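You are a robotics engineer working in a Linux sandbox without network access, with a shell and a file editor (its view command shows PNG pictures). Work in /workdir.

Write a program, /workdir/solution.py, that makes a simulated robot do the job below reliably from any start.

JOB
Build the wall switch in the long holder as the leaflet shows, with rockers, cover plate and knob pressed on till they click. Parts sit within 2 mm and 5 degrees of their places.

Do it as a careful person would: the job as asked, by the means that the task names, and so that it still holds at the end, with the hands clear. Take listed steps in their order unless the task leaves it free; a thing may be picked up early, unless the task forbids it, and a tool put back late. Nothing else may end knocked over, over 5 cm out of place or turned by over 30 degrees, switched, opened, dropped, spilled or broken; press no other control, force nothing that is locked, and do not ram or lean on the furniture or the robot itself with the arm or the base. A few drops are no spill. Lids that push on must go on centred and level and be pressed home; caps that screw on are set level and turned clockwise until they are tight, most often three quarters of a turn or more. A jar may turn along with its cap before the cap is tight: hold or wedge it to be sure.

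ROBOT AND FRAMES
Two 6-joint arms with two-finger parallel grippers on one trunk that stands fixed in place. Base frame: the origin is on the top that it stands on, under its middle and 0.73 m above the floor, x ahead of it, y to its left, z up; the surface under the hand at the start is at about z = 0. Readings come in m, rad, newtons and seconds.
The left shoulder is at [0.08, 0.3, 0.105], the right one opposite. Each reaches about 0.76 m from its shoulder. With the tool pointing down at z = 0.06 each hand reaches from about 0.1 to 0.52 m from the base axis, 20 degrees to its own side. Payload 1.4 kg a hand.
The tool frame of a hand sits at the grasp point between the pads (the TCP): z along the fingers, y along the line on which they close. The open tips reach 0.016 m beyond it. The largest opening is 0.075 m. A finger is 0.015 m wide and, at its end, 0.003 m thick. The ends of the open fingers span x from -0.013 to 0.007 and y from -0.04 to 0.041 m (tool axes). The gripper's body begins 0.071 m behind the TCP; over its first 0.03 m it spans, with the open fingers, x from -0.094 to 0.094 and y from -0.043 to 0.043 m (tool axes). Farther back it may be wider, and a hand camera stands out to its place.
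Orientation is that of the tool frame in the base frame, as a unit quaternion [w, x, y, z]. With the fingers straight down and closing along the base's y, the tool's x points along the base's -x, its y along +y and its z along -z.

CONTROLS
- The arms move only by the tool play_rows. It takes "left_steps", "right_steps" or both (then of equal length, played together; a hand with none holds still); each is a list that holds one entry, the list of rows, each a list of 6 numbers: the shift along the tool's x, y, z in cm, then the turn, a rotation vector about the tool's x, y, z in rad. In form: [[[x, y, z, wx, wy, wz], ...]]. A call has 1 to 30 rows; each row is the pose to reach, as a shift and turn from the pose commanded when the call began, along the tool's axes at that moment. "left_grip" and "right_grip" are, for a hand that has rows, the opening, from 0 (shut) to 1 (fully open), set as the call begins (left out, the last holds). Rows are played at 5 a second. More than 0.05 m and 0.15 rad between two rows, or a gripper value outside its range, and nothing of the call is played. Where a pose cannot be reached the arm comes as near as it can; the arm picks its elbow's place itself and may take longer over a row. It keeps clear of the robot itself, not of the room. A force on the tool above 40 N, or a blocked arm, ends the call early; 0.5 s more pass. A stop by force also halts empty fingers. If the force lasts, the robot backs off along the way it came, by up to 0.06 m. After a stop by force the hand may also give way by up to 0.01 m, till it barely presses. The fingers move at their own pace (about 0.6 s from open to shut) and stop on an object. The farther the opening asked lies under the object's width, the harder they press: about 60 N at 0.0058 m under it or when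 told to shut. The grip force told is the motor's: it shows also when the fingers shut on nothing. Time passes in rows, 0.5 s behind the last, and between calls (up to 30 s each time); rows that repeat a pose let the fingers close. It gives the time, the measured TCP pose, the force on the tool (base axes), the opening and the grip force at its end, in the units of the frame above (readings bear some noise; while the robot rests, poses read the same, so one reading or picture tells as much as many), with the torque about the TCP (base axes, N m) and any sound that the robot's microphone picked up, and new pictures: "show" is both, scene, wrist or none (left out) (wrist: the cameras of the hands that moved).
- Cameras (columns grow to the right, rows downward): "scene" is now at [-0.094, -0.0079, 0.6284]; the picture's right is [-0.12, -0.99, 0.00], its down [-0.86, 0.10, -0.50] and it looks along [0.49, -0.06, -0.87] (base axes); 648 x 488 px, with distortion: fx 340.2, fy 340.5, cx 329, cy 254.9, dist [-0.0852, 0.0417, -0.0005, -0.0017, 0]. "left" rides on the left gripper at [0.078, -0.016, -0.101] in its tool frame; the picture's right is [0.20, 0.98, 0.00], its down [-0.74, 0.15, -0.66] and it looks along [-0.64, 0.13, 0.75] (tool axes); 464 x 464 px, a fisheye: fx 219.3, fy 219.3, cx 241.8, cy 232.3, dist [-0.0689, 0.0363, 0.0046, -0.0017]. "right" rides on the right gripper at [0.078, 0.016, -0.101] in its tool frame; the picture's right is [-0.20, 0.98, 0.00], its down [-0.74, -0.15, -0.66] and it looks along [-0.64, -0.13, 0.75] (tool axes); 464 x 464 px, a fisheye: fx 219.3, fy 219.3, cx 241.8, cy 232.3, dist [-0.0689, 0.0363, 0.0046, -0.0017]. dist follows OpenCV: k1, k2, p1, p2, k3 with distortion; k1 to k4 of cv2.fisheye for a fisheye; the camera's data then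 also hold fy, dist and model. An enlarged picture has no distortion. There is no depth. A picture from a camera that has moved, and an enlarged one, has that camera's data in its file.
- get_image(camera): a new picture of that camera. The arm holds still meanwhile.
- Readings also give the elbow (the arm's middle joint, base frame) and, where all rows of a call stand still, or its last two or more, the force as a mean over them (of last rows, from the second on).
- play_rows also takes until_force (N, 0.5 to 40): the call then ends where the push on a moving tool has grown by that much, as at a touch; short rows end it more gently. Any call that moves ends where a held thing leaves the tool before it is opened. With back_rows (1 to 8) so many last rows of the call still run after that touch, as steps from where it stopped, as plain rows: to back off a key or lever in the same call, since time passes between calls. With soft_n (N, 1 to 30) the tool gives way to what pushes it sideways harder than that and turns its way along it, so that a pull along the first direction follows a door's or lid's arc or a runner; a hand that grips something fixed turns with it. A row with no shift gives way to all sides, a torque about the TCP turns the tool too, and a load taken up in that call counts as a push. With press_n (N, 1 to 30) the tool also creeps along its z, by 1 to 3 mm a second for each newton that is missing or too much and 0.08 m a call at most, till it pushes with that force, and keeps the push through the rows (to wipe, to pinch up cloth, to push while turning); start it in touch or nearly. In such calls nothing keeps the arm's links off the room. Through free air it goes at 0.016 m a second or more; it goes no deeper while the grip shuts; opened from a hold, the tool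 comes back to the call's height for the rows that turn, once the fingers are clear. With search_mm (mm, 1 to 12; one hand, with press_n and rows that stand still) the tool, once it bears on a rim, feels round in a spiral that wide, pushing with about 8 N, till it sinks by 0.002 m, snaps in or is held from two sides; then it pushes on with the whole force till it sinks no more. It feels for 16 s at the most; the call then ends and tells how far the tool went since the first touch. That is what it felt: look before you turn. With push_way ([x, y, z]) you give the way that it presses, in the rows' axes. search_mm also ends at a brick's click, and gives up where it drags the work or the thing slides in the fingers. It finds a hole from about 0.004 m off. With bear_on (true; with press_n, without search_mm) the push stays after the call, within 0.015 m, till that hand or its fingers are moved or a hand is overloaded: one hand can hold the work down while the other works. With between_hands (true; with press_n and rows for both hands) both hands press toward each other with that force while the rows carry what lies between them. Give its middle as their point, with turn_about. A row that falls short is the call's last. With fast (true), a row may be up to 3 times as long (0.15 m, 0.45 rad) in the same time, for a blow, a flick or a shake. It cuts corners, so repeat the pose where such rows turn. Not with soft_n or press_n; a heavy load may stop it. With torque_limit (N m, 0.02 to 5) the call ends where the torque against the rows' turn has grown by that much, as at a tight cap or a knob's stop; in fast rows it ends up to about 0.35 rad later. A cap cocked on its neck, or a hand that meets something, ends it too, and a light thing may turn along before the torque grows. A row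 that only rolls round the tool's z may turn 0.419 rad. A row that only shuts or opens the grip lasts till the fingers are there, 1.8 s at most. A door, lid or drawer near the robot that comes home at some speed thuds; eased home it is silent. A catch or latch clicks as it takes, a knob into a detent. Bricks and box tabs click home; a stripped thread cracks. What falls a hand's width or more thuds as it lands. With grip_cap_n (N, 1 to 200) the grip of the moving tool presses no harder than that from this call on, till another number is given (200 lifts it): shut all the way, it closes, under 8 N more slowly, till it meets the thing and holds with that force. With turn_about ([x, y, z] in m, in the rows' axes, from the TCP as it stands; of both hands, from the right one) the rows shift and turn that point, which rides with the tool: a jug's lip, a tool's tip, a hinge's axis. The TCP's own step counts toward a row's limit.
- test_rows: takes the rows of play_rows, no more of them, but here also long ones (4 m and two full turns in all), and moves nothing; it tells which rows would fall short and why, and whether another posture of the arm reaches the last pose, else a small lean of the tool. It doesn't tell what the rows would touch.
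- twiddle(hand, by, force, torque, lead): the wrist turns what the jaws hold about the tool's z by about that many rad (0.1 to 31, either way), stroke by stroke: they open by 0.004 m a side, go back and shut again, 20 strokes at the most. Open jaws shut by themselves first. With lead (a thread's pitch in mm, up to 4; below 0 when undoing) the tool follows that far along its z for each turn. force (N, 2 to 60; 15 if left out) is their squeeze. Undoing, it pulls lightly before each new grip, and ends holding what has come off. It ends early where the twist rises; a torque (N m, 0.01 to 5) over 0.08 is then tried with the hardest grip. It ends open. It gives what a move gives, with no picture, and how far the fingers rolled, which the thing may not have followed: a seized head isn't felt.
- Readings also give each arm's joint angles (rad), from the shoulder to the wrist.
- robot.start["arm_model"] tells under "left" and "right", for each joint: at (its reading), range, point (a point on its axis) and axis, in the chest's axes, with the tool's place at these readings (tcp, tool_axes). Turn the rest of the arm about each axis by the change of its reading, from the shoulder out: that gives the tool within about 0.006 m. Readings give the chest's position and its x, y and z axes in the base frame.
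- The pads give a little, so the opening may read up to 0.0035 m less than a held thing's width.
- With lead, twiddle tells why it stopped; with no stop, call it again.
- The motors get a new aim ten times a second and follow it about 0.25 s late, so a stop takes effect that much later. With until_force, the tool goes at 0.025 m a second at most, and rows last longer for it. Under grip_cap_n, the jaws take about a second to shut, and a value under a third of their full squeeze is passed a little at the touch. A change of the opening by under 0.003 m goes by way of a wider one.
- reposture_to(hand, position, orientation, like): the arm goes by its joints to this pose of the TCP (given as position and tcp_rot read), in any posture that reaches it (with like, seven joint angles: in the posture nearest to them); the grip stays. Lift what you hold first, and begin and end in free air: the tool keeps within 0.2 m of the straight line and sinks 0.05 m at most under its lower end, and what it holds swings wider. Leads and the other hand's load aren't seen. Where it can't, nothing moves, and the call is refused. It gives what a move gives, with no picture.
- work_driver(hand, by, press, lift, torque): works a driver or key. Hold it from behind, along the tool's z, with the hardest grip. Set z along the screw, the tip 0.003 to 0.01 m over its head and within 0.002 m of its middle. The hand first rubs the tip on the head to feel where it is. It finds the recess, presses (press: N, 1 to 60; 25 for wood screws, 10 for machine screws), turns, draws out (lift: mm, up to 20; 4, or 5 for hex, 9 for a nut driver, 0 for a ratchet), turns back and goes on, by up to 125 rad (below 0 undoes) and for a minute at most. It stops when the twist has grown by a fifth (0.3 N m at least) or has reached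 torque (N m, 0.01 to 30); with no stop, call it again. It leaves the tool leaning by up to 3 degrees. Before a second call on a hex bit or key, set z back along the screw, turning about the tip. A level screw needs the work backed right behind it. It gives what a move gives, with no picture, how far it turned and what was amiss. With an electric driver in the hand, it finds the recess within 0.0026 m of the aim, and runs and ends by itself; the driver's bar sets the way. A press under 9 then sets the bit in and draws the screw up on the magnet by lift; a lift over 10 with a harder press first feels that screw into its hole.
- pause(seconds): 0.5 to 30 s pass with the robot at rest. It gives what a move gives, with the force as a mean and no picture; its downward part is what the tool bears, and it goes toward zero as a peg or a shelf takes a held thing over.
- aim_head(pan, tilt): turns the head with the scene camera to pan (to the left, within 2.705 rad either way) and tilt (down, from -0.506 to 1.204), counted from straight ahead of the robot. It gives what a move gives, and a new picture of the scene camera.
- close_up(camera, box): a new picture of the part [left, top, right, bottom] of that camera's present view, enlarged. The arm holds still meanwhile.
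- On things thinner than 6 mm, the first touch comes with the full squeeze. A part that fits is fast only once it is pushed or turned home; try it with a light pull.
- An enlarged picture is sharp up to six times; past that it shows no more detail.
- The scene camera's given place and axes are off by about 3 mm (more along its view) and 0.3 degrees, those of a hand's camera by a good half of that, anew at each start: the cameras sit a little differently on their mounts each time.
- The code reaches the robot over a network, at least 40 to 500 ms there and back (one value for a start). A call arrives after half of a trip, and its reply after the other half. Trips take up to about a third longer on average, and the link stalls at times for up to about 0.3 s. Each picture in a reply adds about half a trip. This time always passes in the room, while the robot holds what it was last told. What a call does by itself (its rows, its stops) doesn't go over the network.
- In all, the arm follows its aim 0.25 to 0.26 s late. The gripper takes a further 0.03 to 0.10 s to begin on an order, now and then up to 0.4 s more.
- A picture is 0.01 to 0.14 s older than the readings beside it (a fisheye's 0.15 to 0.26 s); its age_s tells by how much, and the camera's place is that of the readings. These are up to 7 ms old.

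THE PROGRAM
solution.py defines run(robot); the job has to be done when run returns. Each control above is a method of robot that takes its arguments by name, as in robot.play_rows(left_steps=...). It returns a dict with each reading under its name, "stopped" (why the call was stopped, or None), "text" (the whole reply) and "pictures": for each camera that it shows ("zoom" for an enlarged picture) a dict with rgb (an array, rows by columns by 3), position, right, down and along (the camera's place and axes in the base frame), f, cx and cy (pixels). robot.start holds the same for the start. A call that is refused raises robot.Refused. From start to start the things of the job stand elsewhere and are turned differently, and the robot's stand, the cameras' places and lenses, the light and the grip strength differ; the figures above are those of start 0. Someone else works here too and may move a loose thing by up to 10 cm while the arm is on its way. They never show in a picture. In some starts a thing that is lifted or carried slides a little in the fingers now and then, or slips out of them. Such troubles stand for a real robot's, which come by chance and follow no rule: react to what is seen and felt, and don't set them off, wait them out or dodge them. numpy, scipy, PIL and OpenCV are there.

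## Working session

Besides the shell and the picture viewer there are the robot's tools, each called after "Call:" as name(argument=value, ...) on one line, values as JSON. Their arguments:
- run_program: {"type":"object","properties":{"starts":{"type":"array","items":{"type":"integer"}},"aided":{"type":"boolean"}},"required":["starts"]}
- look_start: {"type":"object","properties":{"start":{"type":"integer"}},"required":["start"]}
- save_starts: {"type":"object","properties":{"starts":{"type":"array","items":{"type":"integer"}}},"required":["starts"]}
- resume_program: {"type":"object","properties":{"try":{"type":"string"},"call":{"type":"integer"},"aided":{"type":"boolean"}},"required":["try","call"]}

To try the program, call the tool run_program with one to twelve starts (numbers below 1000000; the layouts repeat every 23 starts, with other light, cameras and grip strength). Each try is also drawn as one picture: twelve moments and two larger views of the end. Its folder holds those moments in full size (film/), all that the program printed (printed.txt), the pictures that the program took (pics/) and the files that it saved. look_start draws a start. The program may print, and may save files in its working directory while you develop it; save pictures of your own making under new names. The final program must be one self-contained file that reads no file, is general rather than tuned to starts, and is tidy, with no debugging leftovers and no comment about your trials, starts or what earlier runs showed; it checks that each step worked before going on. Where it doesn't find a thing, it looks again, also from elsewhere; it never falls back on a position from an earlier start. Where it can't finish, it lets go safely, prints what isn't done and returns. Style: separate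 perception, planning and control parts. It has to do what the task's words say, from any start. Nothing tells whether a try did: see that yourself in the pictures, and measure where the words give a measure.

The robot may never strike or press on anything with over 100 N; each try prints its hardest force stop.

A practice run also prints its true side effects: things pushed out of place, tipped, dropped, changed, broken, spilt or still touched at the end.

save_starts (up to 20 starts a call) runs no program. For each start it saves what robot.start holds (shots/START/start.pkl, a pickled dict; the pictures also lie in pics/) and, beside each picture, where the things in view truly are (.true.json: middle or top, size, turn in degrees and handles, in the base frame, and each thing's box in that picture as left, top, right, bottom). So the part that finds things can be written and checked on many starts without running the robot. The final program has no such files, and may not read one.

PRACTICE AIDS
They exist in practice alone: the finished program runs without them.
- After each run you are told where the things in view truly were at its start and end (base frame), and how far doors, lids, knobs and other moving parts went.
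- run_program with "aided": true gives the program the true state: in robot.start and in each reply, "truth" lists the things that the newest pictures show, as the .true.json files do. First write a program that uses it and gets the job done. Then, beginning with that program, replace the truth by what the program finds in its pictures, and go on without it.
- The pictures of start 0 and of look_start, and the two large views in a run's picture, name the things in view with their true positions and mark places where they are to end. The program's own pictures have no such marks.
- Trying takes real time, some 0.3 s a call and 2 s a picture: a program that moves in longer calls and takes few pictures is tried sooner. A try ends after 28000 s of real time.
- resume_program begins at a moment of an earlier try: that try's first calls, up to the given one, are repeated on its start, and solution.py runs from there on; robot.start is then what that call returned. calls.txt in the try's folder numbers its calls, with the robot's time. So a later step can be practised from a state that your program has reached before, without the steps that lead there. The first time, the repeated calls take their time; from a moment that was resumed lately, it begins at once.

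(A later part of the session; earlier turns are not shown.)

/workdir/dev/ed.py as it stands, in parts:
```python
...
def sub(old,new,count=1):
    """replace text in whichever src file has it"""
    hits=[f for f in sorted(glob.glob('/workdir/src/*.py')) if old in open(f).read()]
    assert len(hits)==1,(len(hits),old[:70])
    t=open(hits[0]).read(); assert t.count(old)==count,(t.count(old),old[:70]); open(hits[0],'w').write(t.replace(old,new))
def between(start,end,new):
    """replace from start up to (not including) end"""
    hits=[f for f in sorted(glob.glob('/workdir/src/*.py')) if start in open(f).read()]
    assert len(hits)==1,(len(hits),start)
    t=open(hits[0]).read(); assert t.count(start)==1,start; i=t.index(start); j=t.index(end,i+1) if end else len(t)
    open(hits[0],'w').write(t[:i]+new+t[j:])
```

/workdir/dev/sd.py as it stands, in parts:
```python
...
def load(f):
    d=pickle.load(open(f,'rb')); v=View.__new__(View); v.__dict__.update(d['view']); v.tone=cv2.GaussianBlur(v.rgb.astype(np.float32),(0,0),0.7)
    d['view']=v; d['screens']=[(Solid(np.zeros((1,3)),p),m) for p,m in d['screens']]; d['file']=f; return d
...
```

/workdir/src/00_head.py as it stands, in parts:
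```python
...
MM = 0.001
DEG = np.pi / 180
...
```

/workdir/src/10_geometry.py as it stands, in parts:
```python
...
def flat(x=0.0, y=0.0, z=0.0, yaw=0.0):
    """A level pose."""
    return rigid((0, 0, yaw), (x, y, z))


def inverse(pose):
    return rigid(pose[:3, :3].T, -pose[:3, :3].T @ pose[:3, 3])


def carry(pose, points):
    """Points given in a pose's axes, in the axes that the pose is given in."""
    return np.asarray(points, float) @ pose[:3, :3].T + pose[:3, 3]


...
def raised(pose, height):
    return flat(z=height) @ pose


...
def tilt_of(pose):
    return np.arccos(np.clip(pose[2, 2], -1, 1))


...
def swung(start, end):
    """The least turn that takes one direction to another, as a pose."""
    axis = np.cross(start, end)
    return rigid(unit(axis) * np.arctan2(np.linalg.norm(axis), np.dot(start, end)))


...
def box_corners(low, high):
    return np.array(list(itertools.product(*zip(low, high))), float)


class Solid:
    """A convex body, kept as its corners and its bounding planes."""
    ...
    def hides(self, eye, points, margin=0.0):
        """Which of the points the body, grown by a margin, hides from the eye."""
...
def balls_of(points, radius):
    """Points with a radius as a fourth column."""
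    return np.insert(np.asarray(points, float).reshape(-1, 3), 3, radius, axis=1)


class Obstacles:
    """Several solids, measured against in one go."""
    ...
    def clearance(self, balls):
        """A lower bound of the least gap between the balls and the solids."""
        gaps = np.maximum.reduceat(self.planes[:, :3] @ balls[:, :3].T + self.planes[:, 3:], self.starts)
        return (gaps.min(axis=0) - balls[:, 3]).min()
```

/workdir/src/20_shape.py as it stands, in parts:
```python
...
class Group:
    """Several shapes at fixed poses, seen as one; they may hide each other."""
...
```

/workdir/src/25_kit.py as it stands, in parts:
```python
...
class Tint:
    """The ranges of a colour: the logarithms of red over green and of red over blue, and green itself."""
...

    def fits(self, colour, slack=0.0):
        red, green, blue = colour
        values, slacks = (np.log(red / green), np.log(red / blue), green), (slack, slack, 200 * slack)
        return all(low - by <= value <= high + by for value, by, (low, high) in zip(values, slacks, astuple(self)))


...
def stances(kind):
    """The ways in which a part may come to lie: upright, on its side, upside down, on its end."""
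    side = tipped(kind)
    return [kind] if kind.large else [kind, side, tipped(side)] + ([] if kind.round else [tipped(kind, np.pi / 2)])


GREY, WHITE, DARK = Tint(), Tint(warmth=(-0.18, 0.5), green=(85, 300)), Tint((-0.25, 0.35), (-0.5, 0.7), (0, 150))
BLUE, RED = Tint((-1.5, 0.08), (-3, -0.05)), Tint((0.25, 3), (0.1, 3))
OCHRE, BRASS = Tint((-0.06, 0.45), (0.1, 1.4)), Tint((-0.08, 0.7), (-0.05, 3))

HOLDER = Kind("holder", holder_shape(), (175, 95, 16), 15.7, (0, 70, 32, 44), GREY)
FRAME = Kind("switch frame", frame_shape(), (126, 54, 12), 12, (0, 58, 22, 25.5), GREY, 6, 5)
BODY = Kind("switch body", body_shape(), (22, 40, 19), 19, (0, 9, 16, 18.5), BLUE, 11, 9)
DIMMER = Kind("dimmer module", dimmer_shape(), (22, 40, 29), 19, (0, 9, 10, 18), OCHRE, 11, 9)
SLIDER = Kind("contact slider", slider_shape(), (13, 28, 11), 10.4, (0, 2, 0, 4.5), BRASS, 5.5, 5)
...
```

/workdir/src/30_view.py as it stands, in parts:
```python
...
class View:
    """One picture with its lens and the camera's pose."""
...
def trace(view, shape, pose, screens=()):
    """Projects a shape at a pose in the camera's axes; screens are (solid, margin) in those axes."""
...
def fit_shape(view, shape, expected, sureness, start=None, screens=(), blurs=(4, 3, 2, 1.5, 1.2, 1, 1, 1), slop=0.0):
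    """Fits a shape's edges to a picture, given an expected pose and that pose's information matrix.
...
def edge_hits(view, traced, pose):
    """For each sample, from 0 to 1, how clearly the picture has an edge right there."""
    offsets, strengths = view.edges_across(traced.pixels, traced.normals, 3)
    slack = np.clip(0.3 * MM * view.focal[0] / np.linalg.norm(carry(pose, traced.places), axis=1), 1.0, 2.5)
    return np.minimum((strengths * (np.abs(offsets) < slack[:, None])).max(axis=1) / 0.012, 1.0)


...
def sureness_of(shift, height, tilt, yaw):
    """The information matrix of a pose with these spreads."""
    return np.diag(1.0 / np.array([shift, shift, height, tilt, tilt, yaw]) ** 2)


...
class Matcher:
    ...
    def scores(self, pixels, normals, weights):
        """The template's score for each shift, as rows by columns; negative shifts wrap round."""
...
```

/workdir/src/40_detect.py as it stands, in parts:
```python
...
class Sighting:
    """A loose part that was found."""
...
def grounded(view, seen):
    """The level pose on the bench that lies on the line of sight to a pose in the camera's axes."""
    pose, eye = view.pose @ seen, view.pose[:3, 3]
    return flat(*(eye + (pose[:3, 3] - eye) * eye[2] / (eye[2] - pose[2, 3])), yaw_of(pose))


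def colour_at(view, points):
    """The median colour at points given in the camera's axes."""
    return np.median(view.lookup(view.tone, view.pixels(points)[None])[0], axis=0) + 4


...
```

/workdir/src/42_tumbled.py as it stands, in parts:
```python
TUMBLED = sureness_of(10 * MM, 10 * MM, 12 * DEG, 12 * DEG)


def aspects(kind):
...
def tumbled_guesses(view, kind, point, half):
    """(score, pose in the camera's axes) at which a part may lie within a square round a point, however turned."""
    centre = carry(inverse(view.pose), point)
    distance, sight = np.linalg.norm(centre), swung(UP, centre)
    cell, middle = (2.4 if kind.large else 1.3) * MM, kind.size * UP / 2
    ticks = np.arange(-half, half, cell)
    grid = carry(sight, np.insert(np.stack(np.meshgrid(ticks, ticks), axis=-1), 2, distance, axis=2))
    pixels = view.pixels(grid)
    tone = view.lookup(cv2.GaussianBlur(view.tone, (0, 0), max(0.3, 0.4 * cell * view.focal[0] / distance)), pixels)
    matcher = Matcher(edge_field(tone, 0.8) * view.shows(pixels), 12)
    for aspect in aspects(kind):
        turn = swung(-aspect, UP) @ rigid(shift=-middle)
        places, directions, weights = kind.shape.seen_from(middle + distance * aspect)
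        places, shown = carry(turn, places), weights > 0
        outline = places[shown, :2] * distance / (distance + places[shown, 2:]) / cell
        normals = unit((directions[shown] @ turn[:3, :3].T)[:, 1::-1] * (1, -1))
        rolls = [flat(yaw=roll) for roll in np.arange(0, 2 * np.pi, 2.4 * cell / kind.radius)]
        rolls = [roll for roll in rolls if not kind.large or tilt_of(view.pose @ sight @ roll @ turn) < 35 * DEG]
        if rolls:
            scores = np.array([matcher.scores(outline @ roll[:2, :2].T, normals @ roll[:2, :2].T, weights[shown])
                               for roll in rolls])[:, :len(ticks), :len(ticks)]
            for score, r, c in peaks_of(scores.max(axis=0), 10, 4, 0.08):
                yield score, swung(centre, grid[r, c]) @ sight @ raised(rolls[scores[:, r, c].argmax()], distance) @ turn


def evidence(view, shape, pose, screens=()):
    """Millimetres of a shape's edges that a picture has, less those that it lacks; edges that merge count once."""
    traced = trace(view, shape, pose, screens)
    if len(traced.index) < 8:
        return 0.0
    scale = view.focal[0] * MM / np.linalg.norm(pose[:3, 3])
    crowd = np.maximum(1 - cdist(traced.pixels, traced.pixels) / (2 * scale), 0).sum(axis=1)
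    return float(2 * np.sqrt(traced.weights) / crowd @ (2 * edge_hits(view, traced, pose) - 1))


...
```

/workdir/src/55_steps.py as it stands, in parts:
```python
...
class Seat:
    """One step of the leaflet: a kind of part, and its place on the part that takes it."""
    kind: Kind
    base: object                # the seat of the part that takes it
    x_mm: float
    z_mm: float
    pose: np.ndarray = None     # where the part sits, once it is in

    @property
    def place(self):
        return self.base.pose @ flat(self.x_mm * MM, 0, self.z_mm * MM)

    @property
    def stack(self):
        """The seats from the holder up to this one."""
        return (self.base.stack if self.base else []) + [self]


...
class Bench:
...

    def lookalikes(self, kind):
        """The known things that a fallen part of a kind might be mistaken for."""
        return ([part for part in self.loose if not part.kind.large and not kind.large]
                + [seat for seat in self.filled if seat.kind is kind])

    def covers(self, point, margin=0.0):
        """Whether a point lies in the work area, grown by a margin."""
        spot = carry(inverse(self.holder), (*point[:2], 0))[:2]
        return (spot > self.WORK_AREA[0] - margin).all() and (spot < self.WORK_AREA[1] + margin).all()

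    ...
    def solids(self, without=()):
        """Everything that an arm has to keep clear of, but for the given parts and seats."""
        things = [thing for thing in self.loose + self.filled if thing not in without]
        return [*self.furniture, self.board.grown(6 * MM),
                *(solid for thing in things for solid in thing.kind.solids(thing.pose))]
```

```bash
cd /workdir; for s in 0 1 4 6 49 52; do echo "== $s"; grep -E "DROP|HUNTED" runs/021_start$s/log.txt | cut -c1-230 | head -9; done; cat dev/lg.sh
```

```text
== 0
39 65.7 == DROP switch frame 136
49 98.4 HUNTED ['frame 190,58 0.91'] truth [([0.186, 0.056, 0.006], -89.0, 0)]
181 357.7 == DROP dimmer module 79
190 383.4 HUNTED ['module/inv 309,-38,92 z5 t13 0.75'] truth [([0.502, 0.114, 0.015], -24.0, 0)]
208 419.5 HUNTED ['module/side 309,-43,90 z23 t2 0.74'] truth [([0.502, 0.114, 0.015], -24.0, 0)]
234 521.8 HUNTED ['module/side 311,51,90 z12 t1 0.68'] truth [([0.502, 0.114, 0.015], -24.0, 0)]
255 572.0 HUNTED ['module/side 309,-43,91 z23 t3 0.74'] truth [([0.502, 0.114, 0.015], -24.0, 0)]
283 661.2 HUNTED ['module 317,-37 z30 t30 0.69'] truth [([0.502, 0.114, 0.015], -24.0, 0)]
== 1
82 134.0 == DROP switch body 81
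91 160.8 HUNTED ['body 314,131 z24 t13 0.74'] truth [([0.38, 0.027, 0.01], -175.0, 0), ([0.316, 0.132, 0.024], -90.0, 0), ([0.142, 0.057, 0.01], 52.0, 0)]
117 232.5 HUNTED ['body 314,130 z24 t13 0.76'] truth [([0.38, 0.027, 0.01], -175.0, 0), ([0.316, 0.132, 0.024], -90.0, 0), ([0.142, 0.057, 0.01], 52.0, 0)]
148 337.4 HUNTED ['body 314,131 z24 t13 0.75'] truth [([0.38, 0.027, 0.01], -175.0, 0), ([0.316, 0.132, 0.024], -90.0, 0), ([0.142, 0.057, 0.01], 52.0, 0)]
175 420.9 HUNTED ['body 315,131 z24 t15 0.75'] truth [([0.38, 0.027, 0.01], -175.0, 0), ([0.316, 0.132, 0.024], -90.0, 0), ([0.142, 0.057, 0.01], 52.0, 0)]
== 4
170 371.0 == DROP dimmer module 131
179 399.6 HUNTED ['module 307,17 z21 t8 0.71'] truth [([0.227, 0.033, 0.011], -81.0, 90)]
202 468.6 HUNTED ['module 314,18 z25 t12 0.68'] truth [([0.227, 0.033, 0.011], -81.0, 90)]
210 505.7 HUNTED ['module 309,13 z16 t9 0.68'] truth [([0.227, 0.033, 0.011], -81.0, 90)]
231 566.3 HUNTED ['module 306,18 z23 t8 0.70'] truth [([0.227, 0.033, 0.011], -81.0, 90)]
264 702.4 HUNTED ['module 309,13 z16 t8 0.70'] truth [([0.227, 0.033, 0.011], -81.0, 90)]
282 780.3 HUNTED ['module/side 305,21,-89 z35 t4 0.70'] truth [([0.227, 0.033, 0.011], -81.0, 90)]
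== 6
150 277.2 == DROP dimmer module 51
159 303.8 HUNTED ['module/inv 278,108,-180 z-1 t26 0.75'] truth [([0.299, -0.068, 0.011], -90.0, 90)]
178 341.2 HUNTED ['module 197,101 0.85'] truth [([0.299, -0.068, 0.011], -90.0, 90)]
196 374.9 HUNTED ['module/inv 277,129,179 z-1 t27 0.74'] truth [([0.299, -0.068, 0.011], -90.0, 90)]
214 416.2 HUNTED ['module/inv 271,145,3 z-2 t16 0.79'] truth [([0.299, -0.068, 0.011], -90.0, 90)]
232 466.2 HUNTED ['module/side 264,125,1 z27 t36 0.69'] truth [([0.299, -0.068, 0.011], -90.0, 90)]
252 541.1 HUNTED ['module/inv 318,59,-91 z18 t40 0.76'] truth [([0.299, -0.068, 0.011], -90.0, 90)]
267 625.2 HUNTED ['module 197,103 0.86'] truth [([0.299, -0.068, 0.011], -90.0, 90)]
286 696.8 HUNTED ['module 297,60 z22 t7 0.81'] truth [([0.299, -0.068, 0.011], -90.0, 90)]
== 49
35 56.4 == DROP switch frame 53
44 83.1 HUNTED ['frame 290,42 z16 t0 0.97'] truth [([0.285, 0.044, 0.022], -66.0, 0)]
100 196.0 == DROP switch body 0
109 219.6 HUNTED ['body 313,1 z22 t35 0.86'] truth [([0.316, 0.032, 0.024], 90.0, 0), ([0.443, -0.326, 0.01], -152.0, 0), ([0.31, 0.007, 0.032], -79.0, 36)]
194 386.3 == DROP dimmer module 103
203 415.0 HUNTED ['module/inv 312,-43,90 z5 t12 0.85'] truth [([0.405, -0.084, 0.011], 134.0, 90)]
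221 448.3 HUNTED ['module 320,-43 z29 t22 0.76'] truth [([0.405, -0.084, 0.011], 134.0, 90)]
290 636.5 HUNTED ['module 308,-43 z26 t10 0.75'] truth [([0.405, -0.084, 0.011], 134.0, 90)]
== 52
51 83.6 == DROP switch frame 0
60 109.5 HUNTED ['frame 314,97 z13 t6 0.98'] truth [([0.312, 0.095, 0.02], 90.0, 6)]
116 216.0 == DROP switch body 58
125 242.2 HUNTED ['body 374,57 z10 t28 0.92'] truth [([0.378, 0.054, 0.019], -120.0, 29), ([0.315, 0.133, 0.024], -90.0, 0), ([0.255, -0.198, 0.01], 117.0, 0)]
205 389.2 == DROP dimmer module 102
214 414.4 HUNTED ['module/side 306,64,-89 z33 t8 0.78'] truth [([0.37, -0.044, 0.011], 151.0, 90)]
224 460.0 HUNTED ['module 306,62 z25 t12 0.84'] truth [([0.37, -0.044, 0.011], 151.0, 90)]
234 505.5 HUNTED ['module 315,68 z27 t18 0.76'] truth [([0.37, -0.044, 0.011], 151.0, 90)]
251 579.7 HUNTED ['module 320,65 z2 t19 0.78'] truth [([0.37, -0.044, 0.011], 151.0, 90)]
# lg.sh run from to
awk -v a=$2 -v b=$3 '$1>=a && $1<=b' /workdir/runs/$1/log.txt | cut -d' ' -f1,3- | sed -E 's/ +/ /g; s/\[ /[/g; s/ \]/]/g; s/\.( |\])/\1/g; s/-0( |\])/0\1/g; s/([ [-])0\./\1./g' | cut -c1-${4:-200}
```

```bash
cd /workdir; bash dev/lg.sh 021_start5 88 160 170; ls runs/021_start5/dbg | tr '\n' ' ' | cut -c1-900
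```

```text
88 == DROP switch body 71
90 !! SETBACK in insert : dropped []
96 tumbled head body/inv 314,164,2 z-6 t21 .69 merit 66 3s
98 tumbled hand body/side 315,200,-93 z0 t13 .75 merit 97 2s
98 tumbled hand body 302,199 z30 t4 .72 merit 116 2s
98 HUNTED ['body 302,199 z30 t4 .72'] truth [([.137, .163, .01], 141.0, 0), ([.331, -.099, .01], 8.0, 0), ([.307, .163, .034], -90.0, 90)]
98 LEG left body 302,199 z30 t4 .72 turn 0 lean 0 cant 0 open 56 cost .0 .1s
100 tumbled hand body/side 323,195,85 z-5 t41 .69 merit 48 2s
100 tumbled hand body/side 306,232,-90 z27 t11 .85 merit 88 2s
100 !! SETBACK in reconsider : the switch body lies otherwise than it seemed []
100 LEG left body/side 306,232,-90 z27 t11 .85 turn 180 lean -35 cant 0 open 56 cost .8 .0s
102 tumbled hand body 312,204 z9 t6 .72 merit 97 3s
102 tumbled hand body/side 312,232,-90 z34 t7 .94 merit 98 3s
103 locate [.93] miss [4.7 .3 41.3 -.8 -4.1 .1] moved [2.1 -.4 .1] jump [-1.9 -.5 2.5 .3 -.4 0]
105 locate [.94] miss [2.6 .5 34.4 .1 -1.9 -.2] moved [.9 -.4 -.1] jump [.1 .2 .1 0 -.1 -.1]
107 locate [.78] miss [-.5 -.1 5.8 .4 3 .6] moved [-.6 -.1 -.7] jump [1.3 .2 -1.2 -.1 .3 0]
109 locate [.78] miss [.9 -.4 .5 -.1 2.8 -.2] moved [-.7 -.1 .3] jump [.2 .1 -.1 0 .2 .1]
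111 !! SETBACK in fetch : the switch body is not in the fingers []
118 tumbled head body/inv 315,160,178 z11 t10 .73 merit 53 3s
120 tumbled hand body/side 317,206,-88 z2 t23 .75 merit 71 3s
120 tumbled hand body/side 310,199,89 z31 t10 .88 merit 115 3s
120 HUNTED ['body/side 310,199,89 z31 t10 .88'] truth [([.137, .163, .01], 141.0, 0), ([.331, -.099, .01], 8.0, 0), ([.307, .163, .034], -90.0, 90)]
120 LEG left body/side 310,199,89 z31 t10 .88 turn 180 lean -35 cant 0 open 56 cost .8 .0s
123 tumbled hand body/side 314,205,89 .96 merit 102 2s
123 tumbled hand body/side 309,223,90 z33 t9 .92 merit 100 2s
124 locate [.95] miss [4.1 .9 40.5 .5 1.6 -.4] moved [.7 -2.1 .1] jump [.7 4.4 1.8 -.9 .4 -.3]
126 locate [.95] miss [5 -3.8 35.6 -.8 1.2 .1] moved [-.5 -.5 -.2] jump [.3 .1 -.3 0 .1 0]
128 locate [.95] miss [.8 -.4 5.5 -1.8 2.6 .6] moved [-.7 -.6 -.4] jump [1.4 -.6 -1.3 .2 .4 .2]
130 locate [.85] miss [-1.5 2.7 -5.7 1.2 3.7 .8] moved [1 -1.1 -.6] jump [-.5 1.5 1.5 -.4 .1 -.4]
132 locate [.87] miss [2.3 0 -1.3 -1.6 -2.6 -.1] moved [-1.9 -.3 .1] jump [-.8 -.2 -.2 .1 -.3 .1]
134 !! SETBACK in fetch : the switch body is not in the fingers []
138 tumbled head body/side 341,169,0 z-2 t42 .88 merit 55 3s
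140 tumbled hand body/side 311,204,-89 z15 t17 .94 merit 96 2s
140 tumbled hand body/side 303,200,90 z30 t7 .98 merit 104 2s
140 HUNTED ['body/side 303,200,90 z30 t7 .98'] truth [([.137, .163, .01], 141.0, 0), ([.331, -.099, .01], 8.0, 0), ([.307, .163, .034], -90.0, 90)]
140 LEG left body/side 303,200,90 z30 t7 .98 turn 180 lean -35 cant 0 open 56 cost .8 .0s
143 tumbled hand body/side 312,205,89 .94 merit 97 2s
143 tumbled hand body 317,222 z25 t5 .83 merit 120 2s
143 !! SETBACK in reconsider : the switch body lies otherwise than it seemed []
143 LEG left body 317,222 z25 t5 .83 turn 0 lean 0 cant 0 open 56 cost .0 .1s
145 tumbled hand body 314,227 z8 t13 .77 merit 124 2s
145 tumbled hand body/side 314,206,89 z5 t13 .88 merit 115 2s
148 tumbled head body/side 343,169,0 z-5 t37 .84 merit 45 3s
148 wake left err [1.3 -3.4 .2 .6 .8 -.8] [.6]
150 tumbled hand body/side 310,204,-90 z15 t15 .88 merit 93 2s
150 tumbled hand body/side 304,201,90 z30 t7 .98 merit 106 2s
150 HUNTED ['body/side 304,201,90 z30 t7 .98'] truth [([.137, .163, .01], 141.0, 0), ([.331, -.099, .01], 8.0, 0), ([.307, .163, .034], -90.0, 90)]
150 !! SETBACK in locate : the switch body is not where it was seen []
150 LEG left body/side 304,201,90 z30 t7 .98 turn 180 lean -35 cant 0 open 56 cost .8 .0s
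153 tumbled hand body/side 310,204,90 .96 merit 99 2s
153 tumbled hand body 315,222 z26 t6 .84 merit 121 2s
153 !! SETBACK in reconsider : the switch body lies otherwise than it seemed []
153 LEG left body 315,222 z26 t6 .84 turn 0 lean 0 cant 0 open 56 cost .0 .1s
156 tumbled hand body/inv 313,201,-90 z9 t24 .86 merit 73 2s
156 tumbled hand body/side 312,233,-89 z26 t20 .81 merit 74 2s
156 !! SETBACK in reconsider : the switch body lies otherwise than it seemed []
156 LEG left body/side 312,233,-89 z26 t20 .81 turn 180 lean -35 cant 0 open 56 cost 1.3 .0s
158 tumbled hand body/side 308,231,-91 z15 t7 .83 merit 70 2s
158 tumbled hand body/side 304,232,-90 z31 t12 .87 merit 69 2s
158 !! SETBACK in reconsider : the switch body lies otherwise than it seemed []
158 LEG left body/side 308,231,-91 z15 t7 .83 turn 180 lean -35 cant 0 open 56 cost 4.2 1.3s
160 tumbled hand body/side 315,227,88 z8 t18 .86 merit 101 3s
160 tumbled hand body 312,212 z33 t4 .77 merit 130 3s
160 !! SETBACK in reconsider : the switch body lies otherwise than it seemed []
160 LEG left body 312,212 z33 t4 .77 turn 0 lean 0 cant 0 open 56 cost .0 .1s
002.jpg 004.jpg 005.jpg 006.jpg 007.jpg 010.jpg 011.jpg 012.jpg 013.jpg 014.jpg 015.jpg 016.jpg 017.jpg 018.jpg 019.jpg 020.jpg 021.jpg 022.jpg 023.jpg 024.jpg 025.jpg 026.jpg 027.jpg 029.jpg 031.jpg 033.jpg 035.jpg 037.jpg 046.jpg 048.jpg 050.jpg 051.jpg 053.jpg 055.jpg 059.jpg 061.jpg 063.jpg 065.jpg 068.jpg 072.jpg 074.jpg 076.jpg 078.jpg 080.jpg 082.jpg 084.jpg 094.jpg 095.jpg 096.jpg 098.jpg 100.jpg 102.jpg 103.jpg 105.jpg 107.jpg 109.jpg 116.jpg 117.jpg 118.jpg 120.jpg 123.jpg 124.jpg 126.jpg 128.jpg 130.jpg 132.jpg 138.jpg 140.jpg 143.jpg 145.jpg 146.jpg 148.jpg 150.jpg 153.jpg 156.jpg 158.jpg 160.jpg 163.jpg 
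```

```bash
cd /workdir; export OMP_NUM_THREADS=1 OPENBLAS_NUM_THREADS=1; ls shots | tr '\n' ' '; ls shots/0 shots/0/pics; python - <<'E'
exec(open('/workdir/dev/sd.py').read())
import json
np.set_printoptions(precision=2,suppress=True,linewidth=200)
def rw(c): return np.array([np.log(c[0]/c[1]),np.log(c[0]/c[2])])
for s in sorted(glob.glob('shots/*'),key=lambda s:int(s[6:])):
    st=pickle.load(open(s+'/start.pkl','rb')); v=View(st['pictures']['scene']); T=json.load(open(glob.glob(s+'/pics/*scene.true.json')[0]))
    T=T if isinstance(T,list) else T['things']
    tc=inverse(v.pose); o={}
    for t in T:
        if t['name']=='dimmer module' and t['centre'][2]<.02:
            P=flat(*t['centre'][:2],.019,t['yaw']*DEG); o['dim']=rw(colour_at(v,carry(tc@P,[(x,y,0) for x in(-.004,0,.004) for y in (-.012,.012)])))
        if 'holder' in t['name'] and abs(t['centre'][0]-.315)<.01:
            P=flat(*t['centre'][:2],.0157,t['yaw']*DEG); o['hol']=rw(colour_at(v,carry(tc@P,[(x,y,0) for x in np.linspace(-.06,.06,9) for y in (-.037,.037)])))
            o['bench']=rw(colour_at(v,carry(tc@P,[(x,y,-.0157) for x in np.linspace(-.2,.2,19) for y in (-.15,-.1,.1)])))
    print(s[6:],o.get('hol'),o.get('bench'),'dim',o.get('dim'),o['dim']-o['bench'] if 'dim' in o and 'bench' in o else '')
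E
```

```text
0 1 10 11 12 13 14 15 16 17 18 19 2 20 21 22 3 4 5 6 7 8 9 shots/0:
pics
start.pkl

shots/0/pics:
000_left.json
000_left.png
000_left.true.json
000_right.json
000_right.png
000_right.true.json
000_scene.json
000_scene.png
000_scene.true.json
0 None None dim [0.16 0.5 ] 
1 None None dim [0.04 0.26] 
2 None None dim [0.12 0.53] 
3 None None dim [0.04 0.33] 
4 None None dim [0.06 0.37] 
5 None None dim [0.11 0.37] 
6 None None dim [-0.03  0.24] 
7 None None dim [0.14 0.51] 
8 None None dim [0.08 0.34] 
9 None None dim [0.08 0.36] 
10 None None dim [0.11 0.44] 
11 None None dim [0.13 0.51] 
12 None None dim [0.12 0.43] 
13 None None dim [0.07 0.35] 
14 None None dim [0.09 0.36] 
15 None None dim [0.07 0.33] 
16 None None dim [0.08 0.32] 
17 None None dim [0.05 0.31] 
18 None None dim [0.04 0.24] 
19 None None dim [0.02 0.3 ] 
20 None None dim [0.06 0.24] 
21 None None dim [0.05 0.35] 
22 None None dim [0.06 0.35] 
```

```bash
cd /workdir; export OMP_NUM_THREADS=1 OPENBLAS_NUM_THREADS=1; python - <<'E'
exec(open('/workdir/dev/sd.py').read())
import json
np.set_printoptions(precision=2,suppress=True,linewidth=200)
def rw(c): return np.array([np.log(c[0]/c[1]),np.log(c[0]/c[2])])
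for s in sorted(glob.glob('shots/*'),key=lambda s:int(s[6:])):
    st=pickle.load(open(s+'/start.pkl','rb')); v=View(st['pictures']['scene']); T=json.load(open(glob.glob(s+'/pics/*scene.true.json')[0]))
    T=T if isinstance(T,list) else T['things']
    if s[6:]=='0': print([t['name'] for t in T])
    tc=inverse(v.pose); o={}
    for t in T:
        if t['name']=='dimmer module' and t['centre'][2]<.02:
            P=flat(*t['centre'][:2],.019,t['yaw']*DEG); o['dim']=rw(colour_at(v,carry(tc@P,[(x,y,0) for x in(-.004,0,.004) for y in (-.012,.012)])))
        if abs(t['centre'][0]-.315)<.003 and .17<max(t['size'])<.18:
            P=flat(*t['centre'][:2],.0157,t['yaw']*DEG); o['hol']=rw(colour_at(v,carry(tc@P,[(x,y,0) for x in np.linspace(-.06,.06,9) for y in (-.037,.037)])))
            o['bench']=rw(colour_at(v,carry(tc@P,[(x,y,-.0157) for x in np.linspace(-.2,.2,19) for y in (-.15,-.1,.1)])))
    print(s[6:],o.get('hol'),o.get('bench'),'dim',o.get('dim'),o['dim']-o['hol'] if 'dim' in o and 'bench' in o else '')
E
```

```text
['switch frame', 'switch body', 'contact slider', 'switch body', 'contact slider', 'switch body', 'contact slider', 'dimmer module', 'red rocker', 'white rocker', 'white rocker', 'cover plate', 'dimmer knob', 'contact deck', 'contact deck', 'contact deck']
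0 None None dim [0.16 0.5 ] 
1 None None dim [0.04 0.26] 
2 None None dim [0.12 0.53] 
3 None None dim [0.04 0.33] 
4 None None dim [0.06 0.37] 
5 None None dim [0.11 0.37] 
6 None None dim [-0.03  0.24] 
7 None None dim [0.14 0.51] 
8 None None dim [0.08 0.34] 
9 None None dim [0.08 0.36] 
10 None None dim [0.11 0.44] 
11 None None dim [0.13 0.51] 
12 None None dim [0.12 0.43] 
13 None None dim [0.07 0.35] 
14 None None dim [0.09 0.36] 
15 None None dim [0.07 0.33] 
16 None None dim [0.08 0.32] 
17 None None dim [0.05 0.31] 
18 None None dim [0.04 0.24] 
19 None None dim [0.02 0.3 ] 
20 None None dim [0.06 0.24] 
21 None None dim [0.05 0.35] 
22 None None dim [0.06 0.35] 
```

```bash
cd /workdir; cat dev/ed.py; cp -r src snap/s5; python - <<'E'
exec(open('dev/ed.py').read())
s=open('src/42_tumbled.py').read()
head=s[:s.index('def evidence(')]
head=head.replace('''TUMBLED = sureness_of(10 * MM, 10 * MM, 12 * DEG, 12 * DEG)
''','''TUMBLED = sureness_of(10 * MM, 10 * MM, 12 * DEG, 12 * DEG)
BENCH_TOP = Solid(box_corners((-2, -2, -1), (2, 2, 0)))
''').replace('''                yield score, swung(centre, grid[r, c]) @ sight @ raised(rolls[scores[:, r, c].argmax()], distance) @ turn
''','''                roll = rolls[scores[:, r, c].argmax()]
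                yield score, swung(centre, grid[r, c]) @ sight @ raised(roll, distance) @ turn
''')
open('src/42_tumbled.py','w').write(head+'''def evidence(view, shape, pose, known, screens):
    """Millimetres of a shape's edges that a picture has, less those that it lacks.

    Edges that merge count once, and those that lie along the trace of known things prove nothing.
    """
    traced = trace(view, shape, pose, screens)
    scale = view.focal[0] * MM / np.linalg.norm(pose[:3, 3])
    crowd = np.maximum(1 - cdist(traced.pixels, traced.pixels) / (2 * scale), 0).sum(axis=1)
    parallel = np.abs(traced.normals @ known.normals.T) > 0.9
    gaps = cdist(traced.pixels, known.pixels).min(axis=1, where=parallel, initial=np.inf) / scale
    votes = np.minimum(2 * edge_hits(view, traced, pose) - 1, np.clip(gaps - 1, 0, 1))
    return float(2 * np.sqrt(traced.weights) / crowd @ votes)


def as_it_lies(view, kind, fit, merit):
    """The sighting for a fit of a part: in its nearest stance, and level if it is about level with the bench."""
    spins = [view.pose @ fit.pose @ flat(yaw=yaw * DEG) for yaw in range(0, 360, 4 if kind.round else 180)]
    stance, pose = min(((stance, spin @ inverse(stance.upright_axes)) for stance in stances(kind) for spin in spins),
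                       key=lambda option: tilt_of(option[1]))
    merit -= min(tilt_of(pose) / DEG, 15)
    if pose[2, 3] < 6 * MM and tilt_of(pose) * kind.radius < 4 * MM:
        pose = grounded(view, inverse(view.pose) @ pose)
    return Sighting(stance, pose, fit.support, merit)


def find_tumbled(view, kind, point, half, things, screens):
    """The best sighting of a part within a square round a point, however it lies among the known things; or None."""
    to_camera, corners = inverse(view.pose), kind.shape.solids[0].corners
    core = np.vstack([share * corners + (1 - share) * corners.mean(axis=0) for share in (0.25, 0.5, 0.75)])
    scene = Group((thing.kind.shape, thing.pose, 1.0) for thing in things)
    known, ground = trace(view, scene, to_camera), Obstacles([BENCH_TOP, *scene.solids])
    taken = [solid for thing in things if isinstance(thing, Sighting) and not thing.kind.large and not kind.large
             for solid in thing.kind.solids(to_camera @ thing.pose)]

    def plausible(pose):
        points = carry(pose, core)
        return (BULK_TINTS[kind.tint].fits(colour_at(view, points))
                and not any(solid.hides(np.zeros(3), 1.2 * points, 2 * MM).mean() > 0.8 for solid in taken))

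    def rests(pose):
        return abs(ground.clearance(balls_of(carry(view.pose @ pose, [*core, *kind.corners]), 0))) < 10 * MM

    guesses = [pose for _, pose in sorted(tumbled_guesses(view, kind, point, half), key=lambda guess: -guess[0])]
    found = []
    for guess in itertools.islice(filter(plausible, guesses), 200):
        blur = max(1.5, (3 if kind.large else 1.5) * MM * view.focal[0] / np.linalg.norm(guess[:3, 3]))
        fit = fit_shape(view, kind.shape, guess, TUMBLED, screens=screens, blurs=np.geomspace(blur, 0.9, 9))
        if fit.support > 0.66 and fit.share > 0.5 and plausible(fit.pose) and rests(fit.pose):
            found.append(as_it_lies(view, kind, fit, evidence(view, kind.shape, fit.pose, known, screens)))
    return max((part for part in found if part.merit > 35), key=merit_of, default=None)


def merit_of(sighting):
    return sighting.merit
''')
sub('''    def fits(self, colour, slack=0.0):
        red, green, blue = colour
        values, slacks = (np.log(red / green), np.log(red / blue), green), (slack, slack, 200 * slack)
        return all(low - by <= value <= high + by for value, by, (low, high) in zip(values, slacks, astuple(self)))
''','''    def fits(self, colour):
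        red, green, blue = colour
        values = np.log(red / green), np.log(red / blue), green
        return all(low <= value <= high for value, (low, high) in zip(values, astuple(self)))
''')
sub('''OCHRE, BRASS = Tint((-0.06, 0.45), (0.1, 1.4)), Tint((-0.08, 0.7), (-0.05, 3))
''','''OCHRE, BRASS = Tint((-0.06, 0.45), (0.1, 1.4)), Tint((-0.08, 0.7), (-0.05, 3))
# For the colour of a part's top: the colour of the part as a whole, from any side.
BULK_TINTS = {GREY: Tint((-0.25, 0.3), (-0.4, 0.55)), WHITE: Tint((-0.2, 0.25), (-0.3, 0.5), (65, 300)), DARK: DARK,
              BLUE: Tint((-1.5, -0.08), (-3, -0.3)), RED: Tint((0.2, 3), (0.1, 3)),
              OCHRE: Tint((-0.08, 0.3), (0.17, 0.9)), BRASS: Tint((-0.28, 0.7), (-0.25, 3))}
''')
between('''    def lookalikes(self, kind):''','''    def covers(self''','')
sub('''    @property
    def assembly(self):''','''    @property
    def things(self):
        return self.loose + self.filled

    @property
    def assembly(self):''')
sub("things = [thing for thing in self.loose + self.filled if thing not in without]","things = [thing for thing in self.things if thing not in without]")
E
sed -n 60,85p src/55_steps.py
```

```text
import glob
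def sub(old,new,count=1):
    """replace text in whichever src file has it"""
    hits=[f for f in sorted(glob.glob('/workdir/src/*.py')) if old in open(f).read()]
    assert len(hits)==1,(len(hits),old[:70])
    t=open(hits[0]).read(); assert t.count(old)==count,(t.count(old),old[:70]); open(hits[0],'w').write(t.replace(old,new))
def between(start,end,new):
    """replace from start up to (not including) end"""
    hits=[f for f in sorted(glob.glob('/workdir/src/*.py')) if start in open(f).read()]
    assert len(hits)==1,(len(hits),start)
    t=open(hits[0]).read(); assert t.count(start)==1,start; i=t.index(start); j=t.index(end,i+1) if end else len(t)
    open(hits[0],'w').write(t[:i]+new+t[j:])
        return self.loose + self.filled

    @property
    def assembly(self):
        """The solids of the holder and of the parts in it."""
        return [solid for seat in self.filled for solid in seat.kind.solids(seat.pose)]

    @property
    def missing(self):
        """The kinds of which fewer parts have been found than are still to be fitted."""
        needed, found = [seat.kind for seat in self.empty], [part.kind.upright for part in self.loose]
        return [kind for kind in dict.fromkeys(needed) if found.count(kind) < needed.count(kind)]

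    def stock(self, kind):
        """The loose parts of a kind to choose from: one that lies on the work, else the clearest sightings."""
        parts = sorted((part for part in self.loose if part.kind.upright is kind), key=lambda part: -part.support)
        return [part for part in parts if part.perched] or parts[:[s.kind for s in self.empty].count(kind)]

    def covers(self, point, margin=0.0):
        """Whether a point lies in the work area, grown by a margin."""
        spot = carry(inverse(self.holder), (*point[:2], 0))[:2]
        return (spot > self.WORK_AREA[0] - margin).all() and (spot < self.WORK_AREA[1] + margin).all()

    def note(self, sightings):
        """Takes in parts that were seen; they replace what was thought to lie there."""
        taken = Obstacles([self.board, *HOLDER.solids(self.holder)])
```

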